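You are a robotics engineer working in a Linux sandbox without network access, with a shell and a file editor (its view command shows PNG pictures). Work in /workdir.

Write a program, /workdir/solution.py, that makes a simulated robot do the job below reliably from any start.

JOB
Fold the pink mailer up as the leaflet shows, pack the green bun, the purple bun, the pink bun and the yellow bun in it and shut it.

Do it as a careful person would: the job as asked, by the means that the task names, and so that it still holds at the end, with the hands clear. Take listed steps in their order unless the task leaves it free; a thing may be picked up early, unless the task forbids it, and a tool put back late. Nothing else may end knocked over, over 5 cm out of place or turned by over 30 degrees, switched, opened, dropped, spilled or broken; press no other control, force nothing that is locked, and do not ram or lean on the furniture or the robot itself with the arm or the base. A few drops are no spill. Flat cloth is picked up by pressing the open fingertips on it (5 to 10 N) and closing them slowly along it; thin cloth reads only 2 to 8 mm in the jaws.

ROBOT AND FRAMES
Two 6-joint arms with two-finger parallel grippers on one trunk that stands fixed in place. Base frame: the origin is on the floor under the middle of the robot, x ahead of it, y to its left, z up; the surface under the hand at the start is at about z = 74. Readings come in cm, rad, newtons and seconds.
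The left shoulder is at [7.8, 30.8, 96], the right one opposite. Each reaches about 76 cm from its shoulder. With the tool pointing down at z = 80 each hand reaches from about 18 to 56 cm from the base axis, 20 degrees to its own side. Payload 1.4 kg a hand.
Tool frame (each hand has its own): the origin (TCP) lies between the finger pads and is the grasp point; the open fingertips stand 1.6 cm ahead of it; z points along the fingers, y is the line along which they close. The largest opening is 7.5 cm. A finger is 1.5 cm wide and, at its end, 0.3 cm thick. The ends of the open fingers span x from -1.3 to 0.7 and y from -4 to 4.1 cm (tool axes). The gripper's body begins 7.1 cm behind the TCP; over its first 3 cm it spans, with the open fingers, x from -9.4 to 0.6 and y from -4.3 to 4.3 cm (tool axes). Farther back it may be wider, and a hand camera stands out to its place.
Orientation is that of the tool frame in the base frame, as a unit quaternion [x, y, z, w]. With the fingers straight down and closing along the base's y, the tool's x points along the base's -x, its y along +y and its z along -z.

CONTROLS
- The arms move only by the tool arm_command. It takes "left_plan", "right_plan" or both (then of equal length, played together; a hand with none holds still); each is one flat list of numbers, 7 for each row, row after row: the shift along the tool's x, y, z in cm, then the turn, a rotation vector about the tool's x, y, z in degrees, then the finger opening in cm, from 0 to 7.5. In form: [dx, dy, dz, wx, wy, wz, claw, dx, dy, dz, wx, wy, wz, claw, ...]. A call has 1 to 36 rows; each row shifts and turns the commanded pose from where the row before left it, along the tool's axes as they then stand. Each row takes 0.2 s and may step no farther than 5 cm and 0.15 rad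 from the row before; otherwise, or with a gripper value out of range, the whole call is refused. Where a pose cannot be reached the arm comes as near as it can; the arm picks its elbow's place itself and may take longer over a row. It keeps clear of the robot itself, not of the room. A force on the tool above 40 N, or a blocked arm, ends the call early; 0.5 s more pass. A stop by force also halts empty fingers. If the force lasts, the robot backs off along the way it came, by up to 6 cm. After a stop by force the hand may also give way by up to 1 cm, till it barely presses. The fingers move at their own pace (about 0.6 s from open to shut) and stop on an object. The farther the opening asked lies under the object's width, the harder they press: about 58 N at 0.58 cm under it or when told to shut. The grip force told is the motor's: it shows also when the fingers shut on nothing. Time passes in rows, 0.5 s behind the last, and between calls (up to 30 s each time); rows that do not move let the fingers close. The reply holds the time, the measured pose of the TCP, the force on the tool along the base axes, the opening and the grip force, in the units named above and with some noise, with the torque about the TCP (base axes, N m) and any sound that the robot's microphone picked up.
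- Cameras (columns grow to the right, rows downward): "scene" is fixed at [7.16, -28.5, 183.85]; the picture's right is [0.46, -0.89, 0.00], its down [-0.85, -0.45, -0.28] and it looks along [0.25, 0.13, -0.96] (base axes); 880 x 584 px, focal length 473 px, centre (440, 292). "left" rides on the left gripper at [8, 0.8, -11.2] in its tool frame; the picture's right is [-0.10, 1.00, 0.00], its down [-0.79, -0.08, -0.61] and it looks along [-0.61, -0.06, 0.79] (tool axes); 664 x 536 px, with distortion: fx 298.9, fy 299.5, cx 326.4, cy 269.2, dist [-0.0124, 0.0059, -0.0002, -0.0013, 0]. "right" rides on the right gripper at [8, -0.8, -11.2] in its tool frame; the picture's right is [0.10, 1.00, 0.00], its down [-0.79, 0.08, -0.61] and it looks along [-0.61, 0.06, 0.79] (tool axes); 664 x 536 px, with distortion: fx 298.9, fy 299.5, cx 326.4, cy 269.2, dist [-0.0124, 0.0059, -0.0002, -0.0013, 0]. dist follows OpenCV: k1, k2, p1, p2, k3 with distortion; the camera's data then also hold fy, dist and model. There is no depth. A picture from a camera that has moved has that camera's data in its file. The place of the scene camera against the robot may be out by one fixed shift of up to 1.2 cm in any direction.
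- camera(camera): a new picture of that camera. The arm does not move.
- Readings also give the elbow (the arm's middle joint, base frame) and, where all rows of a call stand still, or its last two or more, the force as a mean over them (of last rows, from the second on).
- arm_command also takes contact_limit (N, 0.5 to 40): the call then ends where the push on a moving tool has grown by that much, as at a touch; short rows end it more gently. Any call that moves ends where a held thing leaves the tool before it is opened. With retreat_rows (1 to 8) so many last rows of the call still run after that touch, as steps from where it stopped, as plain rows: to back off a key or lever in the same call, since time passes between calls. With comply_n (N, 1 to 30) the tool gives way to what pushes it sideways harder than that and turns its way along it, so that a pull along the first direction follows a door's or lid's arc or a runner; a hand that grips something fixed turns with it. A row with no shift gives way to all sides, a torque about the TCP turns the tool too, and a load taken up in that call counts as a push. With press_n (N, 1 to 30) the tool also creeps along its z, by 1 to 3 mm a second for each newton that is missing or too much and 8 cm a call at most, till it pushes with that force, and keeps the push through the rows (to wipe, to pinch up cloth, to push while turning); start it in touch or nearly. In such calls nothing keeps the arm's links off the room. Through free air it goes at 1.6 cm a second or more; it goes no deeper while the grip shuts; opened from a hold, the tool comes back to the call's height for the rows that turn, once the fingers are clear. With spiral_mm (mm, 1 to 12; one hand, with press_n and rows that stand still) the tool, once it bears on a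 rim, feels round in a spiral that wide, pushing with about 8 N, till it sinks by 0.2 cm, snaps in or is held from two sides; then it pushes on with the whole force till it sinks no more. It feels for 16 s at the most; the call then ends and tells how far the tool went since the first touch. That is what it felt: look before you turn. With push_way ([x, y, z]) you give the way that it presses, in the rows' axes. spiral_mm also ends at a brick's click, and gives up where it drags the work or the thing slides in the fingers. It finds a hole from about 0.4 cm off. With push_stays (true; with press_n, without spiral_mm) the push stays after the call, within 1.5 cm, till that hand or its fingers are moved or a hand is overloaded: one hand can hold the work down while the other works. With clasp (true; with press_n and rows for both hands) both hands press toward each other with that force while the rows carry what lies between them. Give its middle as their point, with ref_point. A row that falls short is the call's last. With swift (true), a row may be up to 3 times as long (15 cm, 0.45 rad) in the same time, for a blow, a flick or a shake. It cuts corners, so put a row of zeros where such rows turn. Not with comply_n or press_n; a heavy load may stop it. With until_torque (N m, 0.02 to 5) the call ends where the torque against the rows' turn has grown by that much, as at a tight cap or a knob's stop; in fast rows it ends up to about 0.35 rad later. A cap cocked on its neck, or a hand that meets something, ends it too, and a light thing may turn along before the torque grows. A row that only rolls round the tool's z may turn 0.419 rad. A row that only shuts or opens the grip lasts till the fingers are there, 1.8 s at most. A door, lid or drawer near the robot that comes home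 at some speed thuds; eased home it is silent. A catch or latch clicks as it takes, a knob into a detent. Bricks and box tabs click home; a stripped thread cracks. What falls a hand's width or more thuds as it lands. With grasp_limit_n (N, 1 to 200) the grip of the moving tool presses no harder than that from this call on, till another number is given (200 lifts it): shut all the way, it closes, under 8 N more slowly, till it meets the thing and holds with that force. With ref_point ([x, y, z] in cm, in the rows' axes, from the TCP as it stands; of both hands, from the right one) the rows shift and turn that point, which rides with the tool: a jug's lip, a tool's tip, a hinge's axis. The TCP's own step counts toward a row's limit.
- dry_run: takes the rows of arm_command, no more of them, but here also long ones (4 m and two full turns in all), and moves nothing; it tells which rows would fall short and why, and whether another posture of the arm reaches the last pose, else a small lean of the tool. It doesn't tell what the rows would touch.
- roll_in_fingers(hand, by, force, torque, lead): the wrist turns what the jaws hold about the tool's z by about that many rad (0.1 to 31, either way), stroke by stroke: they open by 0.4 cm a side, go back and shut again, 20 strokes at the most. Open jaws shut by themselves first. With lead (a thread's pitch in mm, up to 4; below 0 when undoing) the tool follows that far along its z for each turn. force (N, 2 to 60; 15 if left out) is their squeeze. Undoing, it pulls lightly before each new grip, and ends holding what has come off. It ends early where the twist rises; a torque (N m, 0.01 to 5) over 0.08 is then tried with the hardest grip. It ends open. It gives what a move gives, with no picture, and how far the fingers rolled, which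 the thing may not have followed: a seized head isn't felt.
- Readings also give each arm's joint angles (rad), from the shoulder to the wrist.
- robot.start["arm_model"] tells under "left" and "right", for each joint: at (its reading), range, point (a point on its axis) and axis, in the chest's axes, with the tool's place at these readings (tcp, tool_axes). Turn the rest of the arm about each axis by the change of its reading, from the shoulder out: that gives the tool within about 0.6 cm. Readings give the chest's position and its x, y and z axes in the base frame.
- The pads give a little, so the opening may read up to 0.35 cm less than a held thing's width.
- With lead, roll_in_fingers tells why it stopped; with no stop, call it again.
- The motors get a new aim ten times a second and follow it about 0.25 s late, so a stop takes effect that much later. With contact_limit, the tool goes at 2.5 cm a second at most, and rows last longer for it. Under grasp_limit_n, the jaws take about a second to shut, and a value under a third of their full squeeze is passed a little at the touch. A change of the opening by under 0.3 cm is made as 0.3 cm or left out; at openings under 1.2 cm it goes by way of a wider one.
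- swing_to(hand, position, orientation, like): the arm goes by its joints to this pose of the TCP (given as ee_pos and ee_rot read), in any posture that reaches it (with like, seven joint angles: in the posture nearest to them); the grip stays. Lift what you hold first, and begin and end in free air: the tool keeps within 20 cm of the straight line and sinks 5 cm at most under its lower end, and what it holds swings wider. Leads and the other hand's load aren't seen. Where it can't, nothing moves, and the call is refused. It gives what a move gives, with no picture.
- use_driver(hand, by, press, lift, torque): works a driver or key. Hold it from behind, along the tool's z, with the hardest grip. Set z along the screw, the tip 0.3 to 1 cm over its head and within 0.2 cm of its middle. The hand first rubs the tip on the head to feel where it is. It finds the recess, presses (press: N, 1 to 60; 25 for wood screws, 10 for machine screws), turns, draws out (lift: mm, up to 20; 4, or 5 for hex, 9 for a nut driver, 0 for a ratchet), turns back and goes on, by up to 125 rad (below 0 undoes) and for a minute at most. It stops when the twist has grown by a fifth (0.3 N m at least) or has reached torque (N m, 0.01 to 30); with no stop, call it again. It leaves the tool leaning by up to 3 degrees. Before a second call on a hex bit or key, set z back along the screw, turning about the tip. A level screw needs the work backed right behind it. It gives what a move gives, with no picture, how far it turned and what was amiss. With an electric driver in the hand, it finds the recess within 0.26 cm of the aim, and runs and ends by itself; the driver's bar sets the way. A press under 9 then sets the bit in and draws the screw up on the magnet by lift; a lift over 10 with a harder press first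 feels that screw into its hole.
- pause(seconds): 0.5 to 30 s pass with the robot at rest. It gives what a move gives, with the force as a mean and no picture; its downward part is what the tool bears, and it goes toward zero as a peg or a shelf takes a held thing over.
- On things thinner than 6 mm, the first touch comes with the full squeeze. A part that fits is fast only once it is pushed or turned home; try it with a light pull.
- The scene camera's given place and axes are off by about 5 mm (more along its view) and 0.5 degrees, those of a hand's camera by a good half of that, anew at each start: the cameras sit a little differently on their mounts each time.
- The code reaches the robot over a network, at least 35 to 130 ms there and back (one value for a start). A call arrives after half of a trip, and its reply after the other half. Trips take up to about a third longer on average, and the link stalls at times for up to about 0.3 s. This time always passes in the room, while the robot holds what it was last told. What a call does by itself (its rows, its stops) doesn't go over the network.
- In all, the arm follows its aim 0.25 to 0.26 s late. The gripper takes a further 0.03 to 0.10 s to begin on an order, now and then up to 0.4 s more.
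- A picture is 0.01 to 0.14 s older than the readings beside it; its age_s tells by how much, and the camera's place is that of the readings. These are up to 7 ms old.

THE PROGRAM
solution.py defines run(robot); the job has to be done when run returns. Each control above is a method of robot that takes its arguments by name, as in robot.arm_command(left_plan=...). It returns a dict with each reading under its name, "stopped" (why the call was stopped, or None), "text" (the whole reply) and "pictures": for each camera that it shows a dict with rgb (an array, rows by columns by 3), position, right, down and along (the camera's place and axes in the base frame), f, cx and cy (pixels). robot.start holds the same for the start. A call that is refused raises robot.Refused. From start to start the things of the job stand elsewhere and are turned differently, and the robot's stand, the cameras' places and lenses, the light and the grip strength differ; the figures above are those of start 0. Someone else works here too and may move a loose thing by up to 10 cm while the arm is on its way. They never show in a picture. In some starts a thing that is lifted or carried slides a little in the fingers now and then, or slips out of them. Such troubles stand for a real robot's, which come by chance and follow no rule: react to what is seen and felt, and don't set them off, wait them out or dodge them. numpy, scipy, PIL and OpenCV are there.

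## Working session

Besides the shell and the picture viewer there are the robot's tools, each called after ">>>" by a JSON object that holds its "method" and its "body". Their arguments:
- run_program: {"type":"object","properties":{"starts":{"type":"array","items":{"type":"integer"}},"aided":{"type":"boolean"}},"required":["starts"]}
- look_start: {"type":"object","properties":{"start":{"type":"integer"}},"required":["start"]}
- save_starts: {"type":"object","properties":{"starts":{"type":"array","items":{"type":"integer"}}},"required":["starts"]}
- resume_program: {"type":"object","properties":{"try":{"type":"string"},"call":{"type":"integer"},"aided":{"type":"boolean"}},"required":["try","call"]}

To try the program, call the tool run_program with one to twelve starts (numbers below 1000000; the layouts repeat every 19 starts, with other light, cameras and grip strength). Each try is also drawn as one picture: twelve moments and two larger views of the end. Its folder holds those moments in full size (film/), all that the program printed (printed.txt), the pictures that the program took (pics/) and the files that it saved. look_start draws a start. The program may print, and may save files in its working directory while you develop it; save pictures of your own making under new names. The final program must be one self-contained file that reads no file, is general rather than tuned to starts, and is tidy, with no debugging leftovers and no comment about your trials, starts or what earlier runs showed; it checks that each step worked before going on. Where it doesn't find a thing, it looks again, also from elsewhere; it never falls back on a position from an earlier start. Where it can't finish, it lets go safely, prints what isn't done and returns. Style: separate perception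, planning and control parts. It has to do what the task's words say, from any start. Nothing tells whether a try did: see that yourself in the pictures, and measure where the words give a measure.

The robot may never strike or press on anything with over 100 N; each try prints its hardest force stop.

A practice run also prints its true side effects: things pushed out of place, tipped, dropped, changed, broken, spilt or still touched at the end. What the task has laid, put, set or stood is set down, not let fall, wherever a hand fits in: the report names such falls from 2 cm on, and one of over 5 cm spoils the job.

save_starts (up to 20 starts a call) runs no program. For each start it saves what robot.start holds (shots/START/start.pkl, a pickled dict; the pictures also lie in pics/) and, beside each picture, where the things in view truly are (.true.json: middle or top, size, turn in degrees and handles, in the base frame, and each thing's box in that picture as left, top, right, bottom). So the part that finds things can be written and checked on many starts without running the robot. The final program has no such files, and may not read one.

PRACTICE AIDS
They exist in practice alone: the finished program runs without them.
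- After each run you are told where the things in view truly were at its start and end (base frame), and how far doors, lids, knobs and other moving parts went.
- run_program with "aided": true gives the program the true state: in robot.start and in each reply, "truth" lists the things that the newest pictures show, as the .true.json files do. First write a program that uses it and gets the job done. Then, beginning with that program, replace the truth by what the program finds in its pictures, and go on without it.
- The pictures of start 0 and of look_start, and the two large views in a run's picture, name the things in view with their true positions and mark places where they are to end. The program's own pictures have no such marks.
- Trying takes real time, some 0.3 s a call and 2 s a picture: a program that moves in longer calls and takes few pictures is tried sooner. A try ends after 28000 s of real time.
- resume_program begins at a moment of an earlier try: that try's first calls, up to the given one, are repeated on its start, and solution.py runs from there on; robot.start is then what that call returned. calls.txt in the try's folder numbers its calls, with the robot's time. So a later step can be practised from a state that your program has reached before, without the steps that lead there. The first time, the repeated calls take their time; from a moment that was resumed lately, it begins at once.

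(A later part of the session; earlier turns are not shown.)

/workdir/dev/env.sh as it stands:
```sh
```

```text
truly, at the start (base frame, cm): pink mailer middle [39.1, -12.3, 74.1], turned -76.0 degrees; green bun middle [47.1, 12.8, 76.0], turned -119.0 degrees; pink mailer inside top [39.5, -12.2, 74.3], turned -76.0 degrees; purple bun middle [62.0, 20.3, 76.0], turned -139.0 degrees; pink bun middle [34.3, -45.2, 76.0], turned 13.0 degrees; yellow bun middle [45.3, -49.1, 76.0], turned 125.0 degrees; pink mailer right front ear middle [34.9, -28.6, 74.1], turned to -0.0 degrees (shut 90.0, open 0.0); pink mailer front wall middle [31.1, -14.3, 74.1], turned to 0.0 degrees (shut 90.0, open 0.0); pink mailer right outer wall middle [43.1, -27.8, 74.1], turned to -0.0 degrees (shut 90.0, open 0.0); pink mailer right wall top middle [43.9, -31.1, 74.1], turned to -0.0 degrees (shut 90.0, open 0.0); pink mailer right inner wall middle [44.8, -34.4, 74.1], turned to -0.0 degrees (shut 90.0, open 0.0); pink mailer right back ear middle [50.7, -24.5, 74.1], turned to 0.0 degrees (shut 90.0, open 0.0); pink mailer back wall middle [47.2, -10.2, 74.1], turned to -0.0 degrees (shut 90.0, open 0.0); pink mailer left front ear middle [27.6, 0.0, 74.1], turned to -0.0 degrees (shut 90.0, open 0.0); pink mailer right lid wing middle [58.5, -21.8, 74.1], turned to 0.0 degrees (shut 90.0, open 0.0); pink mailer left outer wall middle [35.2, 3.3, 74.1], turned to -0.0 degrees (shut 90.0, open 0.0)
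truly, at the end (base frame, cm): pink mailer middle [30.1, 14.3, 74.1], turned -83.0 degrees; pink mailer left wall top middle [28.6, 26.7, 80.5], turned to 86.2 degrees (shut 90.0, open 0.0); pink mailer left outer wall middle [28.5, 27.0, 77.3], turned to 89.6 degrees (shut 90.0, open 0.0); pink mailer left lid wing middle [28.8, 25.9, 78.0], turned to 89.0 degrees (shut 90.0, open 0.0); pink mailer left inner wall middle [28.6, 26.3, 77.4], turned to 93.2 degrees (shut 90.0, open 0.0); pink mailer left front ear middle [25.7, 26.3, 77.2], turned to 89.4 degrees (shut 90.0, open 0.0); pink mailer lid middle [30.2, 14.3, 80.3], turned to 89.9 degrees (shut 90.0, open 0.0); pink mailer back wall middle [35.2, 14.9, 77.3], turned to 91.2 degrees (shut 90.0, open 0.0); pink mailer tuck flap middle [25.3, 13.7, 77.4], turned to 89.7 degrees (shut 90.0, open 0.0); pink mailer front wall middle [25.0, 13.6, 77.3], turned to 89.1 degrees (shut 90.0, open 0.0); pink mailer right wall top middle [31.7, 1.9, 80.4], turned to 92.4 degrees (shut 90.0, open 0.0)
truly, parts that move: pink mailer right front ear turns from 90 (shut) to 0 (open) degrees: -0 at the start, -2.2 to 152.9 on the way, 89.4 at the end; pink mailer front wall turns from 90 (shut) to 0 (open) degrees: 0 at the start, 0 to 137.9 on the way, 89.1 at the end; pink mailer right outer wall turns from 90 (shut) to 0 (open) degrees: -0 at the start, -0 to 90.4 on the way, 89.6 at the end; pink mailer right wall top turns from 90 (shut) to 0 (open) degrees: -0 at the start, -0 to 98.7 on the way, 92.4 at the end; pink mailer right inner wall turns from 90 (shut) to 0 (open) degrees: -0 at the start, -0 to 111.2 on the way, 86.9 at the end; pink mailer right back ear turns from 90 (shut) to 0 (open) degrees: 0 at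 the start, -11.3 to 157 on the way, 89.4 at the end; pink mailer back wall turns from 90 (shut) to 0 (open) degrees: -0 at the start, -0 to 138.8 on the way, 91.2 at the end; pink mailer left front ear turns from 90 (shut) to 0 (open) degrees: -0 at the start, -11.2 to 153.3 on the way, 89.4 at the end
could not clear the table: the arm was stopped: stopped in row 8 (left hand): the held thing left the tool; the commanded pose is now the measured one
could not pack the green bun: the arm was stopped: stopped in row 1 (left hand): the force on the tool passed its limit at 42 N (the readings are from after the stop); the commanded pose is now the measured one
could not pack the green bun: the arm was stopped: stopped in row 15 (left hand): the held thing left the tool; the commanded pose is now the measured one

start 46: the program ran to its end; ended at 946 s after 591 calls; force stops 0; side effects: none; picture: runs/083_start46/film.png
truly, at the start (base frame, cm): pink mailer middle [36.2, -21.6, 74.1], turned -92.0 degrees; green bun middle [54.6, 14.8, 76.0], turned -12.0 degrees; pink mailer inside top [36.6, -21.6, 74.3], turned -92.0 degrees; purple bun middle [33.5, 20.3, 76.0], turned -31.0 degrees; pink bun middle [41.9, -54.0, 76.0], turned -140.0 degrees; yellow bun middle [65.5, -38.8, 76.0], turned 55.0 degrees; pink mailer left front ear middle [28.7, -6.5, 74.1], turned to -0.0 degrees (shut 90.0, open 0.0); pink mailer left wall top middle [37.0, -2.1, 74.1], turned to -0.0 degrees (shut 90.0, open 0.0); pink mailer left inner wall middle [37.2, 1.3, 74.1], turned to -0.0 degrees (shut 90.0, open 0.0); pink mailer left outer wall middle [36.9, -5.6, 74.1], turned to -0.0 degrees (shut 90.0, open 0.0); pink mailer left back ear middle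 [45.0, -7.2, 74.1], turned to 0.0 degrees (shut 90.0, open 0.0); pink mailer front wall middle [27.9, -21.2, 74.1], turned to 0.0 degrees (shut 90.0, open 0.0); pink mailer right front ear middle [27.4, -35.9, 74.1], turned to -0.0 degrees (shut 90.0, open 0.0); pink mailer right outer wall middle [35.5, -37.5, 74.1], turned to -0.0 degrees (shut 90.0, open 0.0); pink mailer right wall top middle [35.3, -41.0, 74.1], turned to -0.0 degrees (shut 90.0, open 0.0); pink mailer right inner wall middle [35.2, -44.4, 74.1], turned to -0.0 degrees (shut 90.0, open 0.0)
truly, at the end (base frame, cm): pink mailer left wall top middle [28.6, 25.3, 80.5], turned to 90.4 degrees (shut 90.0, open 0.0); pink mailer left outer wall middle [28.5, 25.6, 77.3], turned to 89.6 degrees (shut 90.0, open 0.0); pink mailer left lid wing middle [28.7, 24.5, 78.1], turned to 89.4 degrees (shut 90.0, open 0.0); pink mailer left front ear middle [25.7, 24.9, 77.2], turned to 89.4 degrees (shut 90.0, open 0.0); pink mailer lid middle [30.2, 12.8, 80.4], turned to 89.3 degrees (shut 90.0, open 0.0); pink mailer back wall middle [35.2, 13.5, 77.3], turned to 91.2 degrees (shut 90.0, open 0.0); pink mailer tuck flap middle [25.3, 12.2, 77.5], turned to 90.4 degrees (shut 90.0, open 0.0); pink mailer front wall middle [25.1, 12.2, 77.3], turned to 89.1 degrees (shut 90.0, open 0.0); pink mailer right wall top middle [31.8, 0.4, 80.4], turned to 92.8 degrees (shut 90.0, open 0.0)
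truly, parts that move: pink mailer left front ear turns from 90 (shut) to 0 (open) degrees: -0 at the start, -6.7 to 153.1 on the way, 89.4 at the end; pink mailer left wall top turns from 90 (shut) to 0 (open) degrees: -0 at the start, -0 to 98.9 on the way, 90.4 at the end; pink mailer left inner wall turns from 90 (shut) to 0 (open) degrees: -0 at the start, -0 to 109.1 on the way, 88.9 at the end; pink mailer left outer wall turns from 90 (shut) to 0 (open) degrees: -0 at the start, -0 to 90.4 on the way, 89.6 at the end; pink mailer left back ear turns from 90 (shut) to 0 (open) degrees: 0 at the start, -10.6 to 152.8 on the way, 89.4 at the end; pink mailer front wall turns from 90 (shut) to 0 (open) degrees: 0 at the start, 0 to 139.3 on the way, 89.1 at the end; pink mailer right front ear turns from 90 (shut) to 0 (open) degrees: -0 at the start, -11.3 to 153.4 on the way, 89.4 at the end; pink mailer right outer wall turns from 90 (shut) to 0 (open) degrees: -0 at the start, -0 to 90.4 on the way, 89.6 at the end
could not pack the pink bun: the arm was stopped: stopped in row 21 (right hand): the held thing left the tool; the commanded pose is now the measured one

start 52: the program ran to its end; ended at 958 s after 606 calls; force stops 0; side effects: none; picture: runs/083_start52/film.png
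truly, at the start (base frame, cm): pink mailer middle [38.9, -10.8, 74.1], turned -105.0 degrees; green bun middle [54.7, 17.6, 76.0], turned -72.0 degrees; pink mailer inside top [39.2, -10.9, 74.3], turned -105.0 degrees; purple bun middle [66.8, 16.0, 76.0], turned 28.0 degrees; pink bun middle [56.4, -37.9, 76.0], turned -170.0 degrees; yellow bun middle [45.4, -38.2, 76.0], turned -177.0 degrees; pink mailer right inner wall middle [33.1, -32.9, 74.1], turned to -0.0 degrees (shut 90.0, open 0.0); pink mailer right wall top middle [34.0, -29.6, 74.1], turned to -0.0 degrees (shut 90.0, open 0.0); pink mailer right outer wall middle [34.8, -26.3, 74.1], turned to -0.0 degrees (shut 90.0, open 0.0); pink mailer left inner wall middle [44.6, 11.4, 74.1], turned to -0.0 degrees (shut 90.0, open 0.0); pink mailer right back ear middle [43.0, -27.1, 74.1], turned to 0.0 degrees (shut 90.0, open 0.0); pink mailer right front ear middle [27.3, -23.0, 74.1], turned to -0.0 degrees (shut 90.0, open 0.0); pink mailer left front ear middle [34.7, 5.6, 74.1], turned to -0.0 degrees (shut 90.0, open 0.0); pink mailer left wall top middle [43.7, 8.1, 74.1], turned to -0.0 degrees (shut 90.0, open 0.0); pink mailer right lid wing middle [51.2, -28.4, 74.1], turned to 0.0 degrees (shut 90.0, open 0.0); pink mailer left outer wall middle [42.9, 4.7, 74.1], turned to -0.0 degrees (shut 90.0, open 0.0)
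truly, at the end (base frame, cm): pink mailer middle [32.4, 10.3, 74.1], turned -87.0 degrees; pink mailer left wall top middle [31.9, 22.8, 80.4], turned to 91.0 degrees (shut 90.0, open 0.0); pink mailer left outer wall middle [31.9, 23.2, 77.3], turned to 89.6 degrees (shut 90.0, open 0.0); pink mailer left lid wing middle [32.1, 22.0, 77.9], turned to 90.8 degrees (shut 90.0, open 0.0); pink mailer left inner wall middle [31.9, 22.4, 77.4], turned to 88.3 degrees (shut 90.0, open 0.0); pink mailer lid middle [32.5, 10.3, 80.2], turned to 91.4 degrees (shut 90.0, open 0.0); pink mailer front wall middle [27.3, 10.1, 77.3], turned to 89.2 degrees (shut 90.0, open 0.0); pink mailer tuck flap middle [27.6, 10.1, 77.2], turned to 88.2 degrees (shut 90.0, open 0.0); pink mailer back wall middle [37.5, 10.5, 77.3], turned to 91.2 degrees (shut 90.0, open 0.0); pink mailer right wall top middle [33.0, -2.2, 80.4], turned to 90.7 degrees (shut 90.0, open 0.0); pink mailer right outer wall middle [33.0, -2.5, 77.3], turned to 89.6 degrees (shut 90.0, open 0.0); pink mailer right inner wall middle [33.0, -1.8, 77.4], turned to 88.6 degrees (shut 90.0, open 0.0); pink mailer right lid wing middle [33.1, -1.4, 77.9], turned to 89.4 degrees (shut 90.0, open 0.0)
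truly, parts that move: pink mailer right inner wall turns from 90 (shut) to 0 (open) degrees: -0 at the start, -0 to 110.5 on the way, 88.6 at the end; pink mailer right wall top turns from 90 (shut) to 0 (open) degrees: -0 at the start, -0 to 99 on the way, 90.7 at the end; pink mailer right outer wall turns from 90 (shut) to 0 (open) degrees: -0 at the start, -0 to 90.4 on the way, 89.6 at the end; pink mailer left inner wall turns from 90 (shut) to 0 (open) degrees: -0 at the start, -0 to 110.3 on the way, 88.3 at the end; pink mailer right back ear turns from 90 (shut) to 0 (open) degrees: 0 at the start, 0 to 153 on the way, 89.4 at the end; pink mailer right front ear turns from 90 (shut) to 0 (open) degrees: -0 at the start, -11.3 to 153.9 on the way, 89.4 at the end; pink mailer left front ear turns from 90 (shut) to 0 (open) degrees: -0 at the start, -4.5 to 153.2 on the way, 89.4 at the end; pink mailer left wall top turns from 90 (shut) to 0 (open) degrees: -0 at the start, -0 to 92.1 on the way, 91 at the end
```

```bash
cd /workdir/dev; . ./env.sh; cat sm.sh; ./sm.sh 083 2>&1 | head -150
```

```text
#!/bin/bash
# summary of a batch
for d in /workdir/runs/$1*; do echo "$(basename $d): $(grep -c '^XX' $d/log.txt) setbacks; last: $(grep checkpoint $d/log.txt | tail -1 | cut -c15-60)"; awk '/^##/{s=$0} /^XX|Error|heard: thud|stopped in/{print "    " s " :: " $0}' $d/log.txt | sed -E 's/persist:[0-9]+ //; s/; the commanded pose is now the measured one//g; s/Setback//' | cut -c1-${W:-210}; done
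083_start26: 1 setbacks; last: shut_lid call 576 t 903.10 (29.8 13.3 8) bw=91
    ## clear the table 0 :: XX ('the green bun is not as it was seen') clear_table:2604 tidy:2570 pick_bun:2517 reach_for_bun:2502 sight_bun:2492
    ## lock the right end 0 ::   !! call 318 ['stopped in row 30 (right hand): the held thing left the tool']
083_start28: 0 setbacks; last: shut_lid call 559 t 937.60 (30.8 11.5 4) bw=91
083_start31: 3 setbacks; last: shut_lid call 609 t 968.10 (29.7 12.2 5) bw=91
    ## clear the table 0 :: XX ('the purple bun is not as it was seen') clear_table:2604 tidy:2570 pick_bun:2517 reach_for_bun:2502 sight_bun:2492
    ## raise the front and back walls 0 :: XX ('the crease of the left back ear stands at only 0 degrees') raise_walls:2219 lift_back_wall:2152 poke:2141 expect:2103
    ## raise the front and back walls 1 ::   !! call 119 ['stopped in row 4 (left hand): the force on the tool passed its limit at 40 N (the readings are from after the stop)']
    ## raise the front and back walls 1 :: XX ('the arm was stopped: stopped in row 4 (left hand): the force on the tool passed its limit at 40 N (the readings are from after the stop)') raise_walls:2219 lift_b
083_start34: 1 setbacks; last: shut_lid call 643 t 1013.10 (31.2 13.1 -1) bw=
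    ## pack the green bun 0 ::   !! call 431 ['stopped in row 6 (left hand): the held thing left the tool']
    ## pack the green bun 0 :: XX ('the arm was stopped: stopped in row 6 (left hand): the held thing left the tool') pack:2636 go:1947 play:1789
083_start35: 10 setbacks; last: held_right call 310 t 496.50 (38.0 2.0 0) lbe=
    ## lock the right end 0 ::   !! call 314 ['stopped in row 27 (right hand): the force on the tool passed its limit at 48 N (the readings are from after the stop)']
    ## lock the right end 0 :: XX ('the arm was stopped: stopped in row 27 (right hand): the force on the tool passed its limit at 48 N (the readings are from after the stop)') lock_end:2406 roll_end:2353 follo
    ## lock the right end 1 :: XX ('the mailer was not made out') recover:2764 observe:1985
    ## lock the right end 2 :: XX ('the mailer was not made out') recover:2764 observe:1985
    ## lock the right end 3 :: XX ('the mailer was not made out') recover:2764 observe:1985
    ## lock the right end 4 :: XX ('the mailer was not made out') recover:2764 observe:1985
    ## lock the right end 5 :: XX ('the mailer was not made out') recover:2764 observe:1985
    ## lock the right end 6 :: XX ('the mailer was not made out') recover:2764 observe:1985
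    ## lock the right end 7 :: XX ('the mailer was not made out') recover:2764 observe:1985
    ## lock the right end 8 :: XX ('the mailer was not made out') recover:2764 observe:1985
    ## lock the right end 9 :: XX ('the mailer was not made out') recover:2764 observe:1985
083_start36: 0 setbacks; last: shut_lid call 567 t 936.30 (30.2 12.2 4) bw=91
    ## lock the right end 0 ::   !! call 307 ['stopped in row 30 (right hand): the held thing left the tool']
    ## shut the lid 0 ::   !! call 544 ['stopped in row 2 (left hand): the held thing left the tool']
083_start37: 0 setbacks; last: shut_lid call 547 t 917.10 (29.5 15.4 8) bw=91
083_start42: 1 setbacks; last: shut_lid call 574 t 901.90 (30.7 13.0 5) bw=91
    ## pack the pink bun 0 ::   !! call 395 ['stopped in row 5 (right hand): the held thing left the tool']
    ## pack the pink bun 0 :: XX ('the arm was stopped: stopped in row 5 (right hand): the held thing left the tool') pack:2631 pick_bun:2529 move:1806 play:1789
083_start43: 3 setbacks; last: shut_lid call 662 t 1080.20 (30.1 14.3 7) bw=9
    ## clear the table 0 ::   !! call 43 ['stopped in row 8 (left hand): the held thing left the tool']
    ## clear the table 0 :: XX ('the arm was stopped: stopped in row 8 (left hand): the held thing left the tool') clear_table:2604 tidy:2571 put_aside:2556 go:1947 play:1789
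    ## lock the left end 0 ::   !! call 331 ['stopped in row 30 (left hand): the held thing left the tool']
    ## lock the left end 0 ::   !! call 332 ['stopped in row 1 (left hand): the held thing left the tool']
    ## pack the green bun 0 ::   !! call 365 ['stopped in row 1 (left hand): the force on the tool passed its limit at 42 N (the readings are from after the stop)']
    ## pack the green bun 0 :: XX ('the arm was stopped: stopped in row 1 (left hand): the force on the tool passed its limit at 42 N (the readings are from after the stop)') pack:2640 set_bun_down:2543 settle:
    ## pack the green bun 1 ::   !! call 394 ['stopped in row 15 (left hand): the held thing left the tool']
    ## pack the green bun 1 :: XX ('the arm was stopped: stopped in row 15 (left hand): the held thing left the tool') pack:2639 move:1806 play:1789
083_start46: 1 setbacks; last: shut_lid call 589 t 940.00 (30.2 12.8 8) bw=91
    ## lock the right end 0 ::   !! call 301 ['stopped in row 30 (right hand): the held thing left the tool']
    ## pack the pink bun 0 ::   !! call 393 ['stopped in row 21 (right hand): the held thing left the tool']
    ## pack the pink bun 0 :: XX ('the arm was stopped: stopped in row 21 (right hand): the held thing left the tool') pack:2636 go:1947 play:1789
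083_start48: 2 setbacks; last: shut_lid call 612 t 990.70 (32.7 11.9 2) bw=91
    ## lock the left end 0 ::   !! call 345 ['stopped in row 30 (left hand): the held thing left the tool']
    ## pack the green bun 0 ::   !! call 378 ['stopped in row 7 (left hand): the held thing left the tool']
    ## pack the green bun 0 :: XX ('the arm was stopped: stopped in row 7 (left hand): the held thing left the tool') pack:2636 go:1947 play:1789
    ## pack the purple bun 0 ::   !! call 413 ['stopped in row 10 (left hand): the held thing left the tool']
    ## pack the purple bun 0 :: XX ('the arm was stopped: stopped in row 10 (left hand): the held thing left the tool') pack:2636 go:1947 play:1789
083_start52: 0 setbacks; last: shut_lid call 604 t 952.40 (32.4 10.3 3) bw=91
    ## lock the left end 0 ::   !! call 373 ['stopped in row 30 (left hand): the held thing left the tool']
    ## lock the left end 0 ::   !! call 374 ['stopped in row 1 (left hand): the held thing left the tool']
```

```bash
cd /workdir/dev; wc -l src/*; cat src/60_fold.py
```

```text
   121 src/00_geometry.py
   132 src/10_arm.py
   180 src/20_mailer.py
   177 src/30_vision.py
   197 src/32_track.py
    51 src/33_things.py
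   123 src/34_buns.py
   181 src/35_room.py
   328 src/37_plan.py
   192 src/38_planbuns.py
   153 src/40_control.py
   270 src/50_hands.py
   317 src/60_fold.py
   224 src/70_pack.py
    73 src/75_shut.py
    83 src/80_job.py
  2802 total
class WallFolder(Hands):
    """Raises the front and back walls and folds their ears in."""
    LIFT, PEAK = 72.0, 138.0
    REST = {"back": 78.0, "front": 82.0}

    def draw_blank(self):
        """Slide the flat blank under the fingertips to the middle of the table."""
        here = self.mailer.pose
        hand = hand_for(here)
        self.park(OTHER[hand])
        poses = pressing_poses(hand, self.mailer, [(3, 0), (0, 0)], [0])
        self.hold_down(hand, self.world.best_pose(hand, poses, 7.0, None, touching=True)[1], 7.0)
        stand = self.world.best_stand("right", (34, 0, 0), lambda pose: self.world.stand_score(self.mailer.moved(pose)))
        held, lift = inverse(here) @ self.rig.goal(hand), 0.0
        for self.mailer in between(self.mailer, self.mailer.moved(stand), 5):
            lift += self.rig.lag(hand)[2] - 0.45
            self.rig.move(hand, shift(0, 0, lift) @ self.mailer.pose @ held, step=1.2, swing=3)
            show(self, hand, "drawn")  # DEV
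        self.lift_off(hand)
        self.stand_by(hand)
        self.observe(CAMERAS)

    def poke(self, hand):
        """Rub the back ear's edge up with one pad, till the ear stays off the table."""
        rig, ear, reach = self.rig, hand + " back ear", 4.75
        self.go(hand, poke_pose(hand, self.mailer, reach + 0.8, 2.5), POKE_WIDTH)
        self.observe([hand])
        table = rig.touch_down(hand, poke_pose(hand, self.mailer, reach + 0.8, 0.0))
        show(self, hand, "table %.2f" % table)  # DEV
        path = [(reach + 0.8, -0.1), (reach - 1.3, -0.1), (reach - 1.3, -0.1)]
        path += [(reach * cosd(a) - 1.3, reach * sind(a)) for a in (3, 6, 10, 15, 20, 25, 30, 35, 40, 42, 42, 42)]
        rig.move(hand, [poke_pose(hand, self.mailer, out, table + up) for out, up in path], step=0.6)
        show(self, hand, "poked")  # DEV
        rig.move(hand, poke_pose(hand, self.mailer, reach + 1.5, 4.0), step=1.5)
        self.observe([hand], [scan_of(ear, 0, 38, 2)])
        self.expect(ear, 7)

    def lift_back_wall(self):
        """Raise the back wall and the lid by an ear. Returns the grip, which goes on holding it."""
        rig, world = self.rig, self.world
        if max(plan_scoop(world, h)[0] for h in HANDS) < 0.5:
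            self.draw_blank()
        _, hand, hold = max(plan_scoop(world, h) for h in HANDS)
        note("scoop", hand, _)  # DEV
        grip, helper = scoop_grip(hand), OTHER[hand]
        self.hold_down(helper, hold, 4.0)
        self.poke(hand)
        beside, around = scoop_poses(grip, self.mailer)
        self.go(hand, shift(0, 0, 2) @ beside, SCOOP_WIDTH)
        rig.move(hand, [beside, around], step=1.2)
        self.pinch(grip)
        self.mailer = self.mailer.folded({grip.panel: SCOOP_ANGLE})
        self.lift_off(helper)
        self.stand_by(helper)
        self.carry(grip, (34, -4, 0), lambda m: world.held_score(grip, lift_states(grip, m, self.LIFT)))
        self.lead(grip, lift_states(grip, self.mailer, self.LIFT), press=0.1)
        rig.wait(5)
        self.lead(grip, [self.mailer.folded({"back": rest_after(self.LIFT), grip.panel: 35})])
        return grip

    def change_hands(self, first):
        """Pass the back wall to the other hand, whose ear is still flat. Returns its grip."""
        world, second = self.world, ear_grip(OTHER[first.hand], "back")

        def score(m):
            raised = m.folded({"back": 58})
            return min(world.held_score(first, [m, raised]),
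                       world.held_score(second, [raised] + between(raised, m.folded({"back": 120}), 3), 4.0))

        self.carry(first, (35, -6, 8), score)
        self.lead(first, [self.mailer.folded({"back": 60})], press=0.1)
        self.take(second, scans=[scan_of("back", 45, 63)])
        self.let_go(first.hand)
        self.mailer = self.mailer.folded({first.panel: min(24, self.mailer.angles[first.panel])})
        self.stand_by(first.hand)
        return second

    def crease(self, grip, wish):
        """Hold a wall bent well past upright, and ease it back to where it rests."""
        wall = HINGES[grip.panel][0]
        self.lead(grip, [self.mailer.folded({wall: 75})], press=0.1)
        self.carry(grip, wish, lambda m: self.world.held_score(grip, [m] + crease_states(grip, m, self.PEAK + 4)))
        states = crease_states(grip, self.mailer, self.PEAK + 4)
        self.lead(grip, states, press=0.15)
        self.rig.look(OTHER[grip.hand])  # DEV
        show(self, grip.hand, "peak")  # DEV
        self.rig.wait(8)
        self.lead(grip, states[-2:0:-1] + [self.mailer.folded({wall: self.REST[wall], grip.panel: 0})])

    def take_front_wall(self, back_grip):
        """One hand tips the front off the table, and the other takes the front wall by its ear."""
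        world, grip = self.world, ear_grip(OTHER[back_grip.hand], "front", 40)

        def tipped(m):
            return m.folded({"base": 24, "back": m.angles["back"] - 9})

        def score(m):
            held = tipped(m).folded({"base": 20, "front": 14})
            return min(world.held_score(back_grip, [tipped(m), m], 4.0),
                       world.held_score(grip, [held, m.folded({"front": 55}), m.folded({"front": 106})], 4.0))

        self.carry(back_grip, (36, -8, -22), score)
        rest = self.mailer.angles["back"]
        self.lead(back_grip, [tipped(self.mailer)], press=0.05)
        self.take(grip, bend=[("base", -4), ("front", 14)], scans=[scan_of("base", 14, 28, 2)], cameras=["scene"])
        self.let_go(back_grip.hand)
        self.stand_by(back_grip.hand)
        self.lead(grip, [self.mailer.folded({"base": 0, "front": 55, "back": rest - 2})])
        return grip

    def raise_walls(self):
        angles, grip = self.mailer.angles, None
        if angles["back"] < 64:
            first = self.lift_back_wall() if angles["back"] < 25 else self.take_best(map(scoop_grip, HANDS))
            grip = self.change_hands(first)
            self.crease(grip, (37, 0, 0))
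            save(self, "back")  # DEV
        if angles["front"] < 70:
            if angles["front"] < 35:
                grip = self.take_front_wall(grip or self.take_best([ear_grip(h, "back") for h in HANDS]))
            else:
                self.release_all()
                grip = self.take_best([ear_grip(h, "front", 40) for h in HANDS])
            self.crease(grip, (36, 8, 10))
        if grip:
            self.carry(grip, (38, 0, 0), lambda m: self.world.held_score(grip, [m], 4.0))
            self.let_go(grip.hand)
            self.stand_by(grip.hand)
            self.observe(CAMERAS, [scan_of("back", 50, 98), scan_of("front", 50, 98)])
        self.expect("back", 64)
        self.expect("front", 70)

    def push_flap(self, grip, kind, wish, peak=152):
        """Push an ear or a wing round with the shut fingertips. Both arms yield to its spring, so the aim is led on as they do."""
        rig, hand = self.rig, OTHER[grip.hand]
        flap = hand + " " + kind
        stops = ((-20, 4), (-20, 0), (62, 5), (peak, 0))
        self.present(grip, lambda m: [push_pose(hand, m, kind, a) @ shift(0, 0, -back) for a, back in stops], wish)
        self.go(hand, push_pose(hand, self.mailer, kind, self.mailer.angles[flap] - 20) @ shift(0, 0, -4), 0.0)
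        self.observe([hand])
        first, held, extra = self.mailer.angles[flap] - 20, rig.at(grip.hand), np.zeros(3)
        rig.follow(hand, [(push_pose(hand, self.mailer, kind, first) @ shift(0, 0, -back), 0.0) for back in (4, 0)])
        for angle in [*np.linspace(first, peak, int((peak - first) / 18) + 2)[1:], peak]:
            axes = self.mailer.folded({flap: angle}).frame(flap)[:3, :3]
            goal = push_pose(hand, self.mailer, kind, angle, np.interp(angle, (0, 50, 110, peak), (0, 0.7, 0.7, 0.4)))
            rig.follow(hand, [(shift(*axes @ extra) @ goal, 0.0)])
            yielded = (rig.at(grip.hand) @ inverse(held) @ goal - goal)[:3, 3] * (1, 1, 0)
            extra += axes.T @ (goal[:3, 3] + yielded - rig.at(hand)[:3, 3])
            extra *= min(1.0, 3.5 / np.linalg.norm(extra))
        rig.look(hand)  # DEV
        show(self, hand, "push %.0f extra %s yield %s" % (angle, extra, yielded))  # DEV
        rig.wait(5)
        rows = [(push_pose(hand, self.mailer, kind, a), 0.0) for a in np.linspace(peak, 62, 9)]
        rig.follow(hand, rows + [(rows[-1][0] @ shift(0, 0, -5), 0.0)], step=1.5, swing=7)
        self.mailer = self.mailer.folded({flap: rest_after(peak)})
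        self.stand_by(hand)
        self.observe([hand, "scene"], [scan_of(flap, 10, 109)])

    def fold_ear(self, side, wall):
        ear = "%s %s ear" % (side, wall)
        if self.mailer.angles[ear] < 72:
            self.push_flap(self.steady(OTHER[side]), wall + " ear", (37, 0, 0))
        self.expect(ear, 72)


class EndFolder(Hands):
    """Raises the end walls and rolls them over the ears."""

    def __init__(self, robot):
        super().__init__(robot)
        self.locked_ends = set()

    def raise_end(self, hand):
        """Tip the mailer so that this hand gets under its end flap, and push that flap upright."""
        rig, outer = self.rig, hand + " outer"
        if self.mailer.angles[outer] > 25:
            return
        grip = self.steady(OTHER[hand])
        self.present(grip, lambda m: [end_push_row(hand, m, 4, 0, 4.4, 60, -3.0)[0] @ shift(0, 0, -4),
                                      end_push_row(hand, m, 80, 30, 4.4, 60)[0]], (39, 0, 0))
        flat = self.mailer
        self.lead(grip, [flat.folded({"base": 18})])
        under = end_push_row(hand, flat, 4, 0, 4.4, 60, -3.0)[0]
        self.go(hand, under @ shift(0, 0, -4), 0.0)
        rig.move(hand, under, step=1.5)
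        rig.follow(hand, [end_push_row(hand, flat, 18, 4, 4.4, 60, -3.0)])
        self.lead(grip, [flat], press=0.3)
        show(self, hand, "under")  # DEV
        rig.follow(hand, [end_push_row(hand, flat, a, a / 3, 4.4, 60, -3.0 + a / 32) for a in (30, 45, 60, 80)])
        rows = [end_push_row(hand, flat, a, a / 4, 4.4, 60) for a in (60, 38)]
        rig.follow(hand, rows + [(rows[-1][0] @ shift(0, 0, -4), 0.0)], step=1.5)
        self.mailer = end_state(hand, flat, 42, 10)
        self.stand_by(hand)
        self.observe([hand], [scan_of(outer, 0, 60)])
        self.expect(outer, 25)

    def straighten(self, holder):
        """Pull the back wall upright by the lid's wing."""
        grip = wing_grip(OTHER[holder.hand])
        self.present(holder, lambda m: [grip.pose(m) @ shift(0, 0, -4), grip.pose(m.folded({"back": 92}))])
        self.take(grip)
        self.lead(grip, [self.mailer.folded({"back": 92, "lid": 3, grip.panel: 5})])
        self.rig.wait(3)
        self.lead(grip, [self.mailer.folded({"back": 85, "lid": 0, grip.panel: 2})])
        self.let_go(grip.hand)
        self.stand_by(grip.hand)
        self.observe([grip.hand], [scan_of("back", 66, 92, 2)])

    def clamp_ears(self, holder):
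        """While the front wall is held upright, draw the back wall upright by its ear, and lock both ears in one grip."""
        rig, hand, height = self.rig, OTHER[holder.hand], 3.4
        self.lead(holder, [self.mailer.folded({"front": 88.5})], press=0.1)
        self.go(hand, ears_pose(hand, self.mailer, height) @ shift(0, 0, -6), 3.0)
        self.observe([hand])
        stand, extra = self.mailer, np.zeros(3)
        rig.move(hand, [ears_pose(hand, stand, height) @ shift(0, 0, -back) for back in (6, 0)], step=1.5)
        rig.settle(hand)
        rig.move(hand, rig.goal(hand), 0.0, rest=6, grasp_limit_n=5)
        show(self, hand, "clamp w %.2f" % rig.width(hand))  # DEV
        while height > 1.9 and (height > 2.6 or self.mailer.angles["back"] < 87.5):
            height = max(height - np.clip((89 - self.mailer.angles["back"]) / 14, 0.2, 0.8), 1.9)
            rig.move(hand, shift(*extra) @ ears_pose(hand, stand, height), step=0.3, holding=False)
            extra = -np.clip(rig.lag(hand), -0.8, 0.8)
            self.observe([holder.hand, "scene"], [scan_of("back", 74, 94, 2)])
        rig.move(hand, rig.goal(hand), 0.0, rest=3, holding=False, grasp_limit_n=200)
        show(self, hand, "clamped w %.2f" % rig.width(hand))  # DEV
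        if not 0.08 < rig.width(hand) < 0.7:
            raise Setback("the %s hand missed the ears" % hand)
        self.expect("back", 83)
        self.let_go(holder.hand, 2.2, 4.5)

    def roll_end(self, hand):
        """Push the end flap up, and roll its inner wall over between the fingers till the tab stands at its slot."""
        rig, angles = self.rig, self.mailer.angles
        rolled = min(angles[hand + " top"] + angles[hand + " inner"], 165)
        raising = np.linspace(min(angles[hand + " outer"] - 10, 22 if rolled < 70 else 78), 78, 4)

        def rows():
            if rolled < 70:
                first = [end_push_row(hand, self.mailer, a, max(a / 3, rolled - 5), 4.4, 60) for a in raising]
            else:
                first = [roll_row(hand, self.mailer, a, rolled - 15, 4.4) for a in raising]
            return first + [roll_row(hand, self.mailer, *row) for row in ROLL if row[1] > rolled - 15]

        self.go(hand, rows()[0][0] @ shift(0, 0, -3 - 3 * (rolled >= 70)), rows()[0][1])
        self.observe([hand])
        rig.follow(hand, rows()[:4])
        rig.follow(hand, rows()[4:], step=0.7)
        rig.look(hand)  # DEV
        show(self, hand, "rolled w %.2f" % rig.width(hand))  # DEV
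        home = shift(0, 0, max(rig.lag(hand)[2], 0)) @ roll_row(hand, self.mailer, 90, 180, 4.9)[0]
        for lift, force in ((0.2, 35), (0.5, 45), (0.8, 55)):
            rig.move(hand, shift(0, 0, lift) @ home, 0.0, step=0.2, rest=6, holding=False, grasp_limit_n=force)
            show(self, hand, "squeezed w %.2f" % rig.width(hand))  # DEV
            if 0.6 < rig.width(hand) < 1.15:
                return
        raise Setback("the inner wall did not come home")

    def drag_tab_home(self, hand, squeeze):
        """Slide the fingers down the doubled wall, which draws its tab into the slot."""
        rig, clicks = self.rig, self.rig.clicks
        top = shift(0, 0, 1.4) @ roll_row(hand, self.mailer, 90, 180, 4.9)[0]
        rig.play({hand: [(rig.goal(hand), 1.5)] * 2 + rig.rows(hand, top, 1.5, rest=1) + [(top, 0.0)] * 5}, holding=False, grasp_limit_n=squeeze)
        free = rig.force(hand)[2]
        show(self, hand, "drag top w %.2f g %.0f" % (rig.width(hand), rig.state[hand + "_grasp_force"]))  # DEV
        for depth in (0.6, 0.9, *np.arange(1.15, 2.5, 0.25)):
            if rig.clicks > clicks or rig.force(hand)[2] > min(31, free + 29):
                break
            rig.move(hand, shift(0, 0, -depth) @ top, step=0.25, rest=1, holding=False)
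            show(self, hand, "drag %.1f w %.2f g %.0f" % (depth, rig.width(hand), rig.state[hand + "_grasp_force"]))  # DEV

    def press_top(self, hand):
        """Press the rolled wall's top all the way down."""
        rig = self.rig
        self.let_go(hand, 2.2, 7)
        rig.move(hand, seat_pose(hand, self.mailer, 7.8), 0.0, rest=2, holding=False)
        rig.settle(hand)
        rig.move(hand, seat_pose(hand, self.mailer, 6.0), step=0.5, rest=1)
        rig.look(hand)  # DEV
        show(self, hand, "pressed")  # DEV
        rig.nudge(hand, (0, 0, 3.5))

    def lock_end(self, hand):
        rig, other, first = self.rig, OTHER[hand], not self.locked_ends
        if hand in self.locked_ends:
            return

        def rolling(m):
            return [end_push_row(hand, m, 35, 10, 4.4, 60)[0] @ shift(0, 0, -4), roll_row(hand, m, 84, 55, 4.4)[0], roll_row(hand, m, 90, 180, 5)[0]]

        if first:
            grip = self.steady(hand)
            if self.mailer.angles["back"] < 76:
                self.straighten(grip)
            self.present(grip, lambda m: [ears_pose(other, m, z) for z in (2, 8)], (39, 2, -3), own_poses=rolling)
            self.clamp_ears(grip)
        else:
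            self.present(self.steady(other), rolling, (39, -2, 3))
        save(self, "held_" + hand)  # DEV
        clicks = rig.clicks
        self.roll_end(hand)
        for squeeze in (10, 18, 6, 24):
            if rig.clicks == clicks:
                self.drag_tab_home(hand, squeeze)
        if rig.clicks == clicks:
            raise Setback("the tab of the %s end did not click" % hand)
        self.mailer = end_state(hand, self.mailer, 90, 180)
        self.mailer = self.mailer.folded({name: 89 if name in ("front", "back") else 90 for name in self.mailer.locked()})
        self.locked_ends.add(hand)
        self.press_top(hand)
        self.stand_by(hand)
        if first:
            self.let_go(other, 1.2, 7)
            self.stand_by(other)
        self.observe([hand, "scene"])
```

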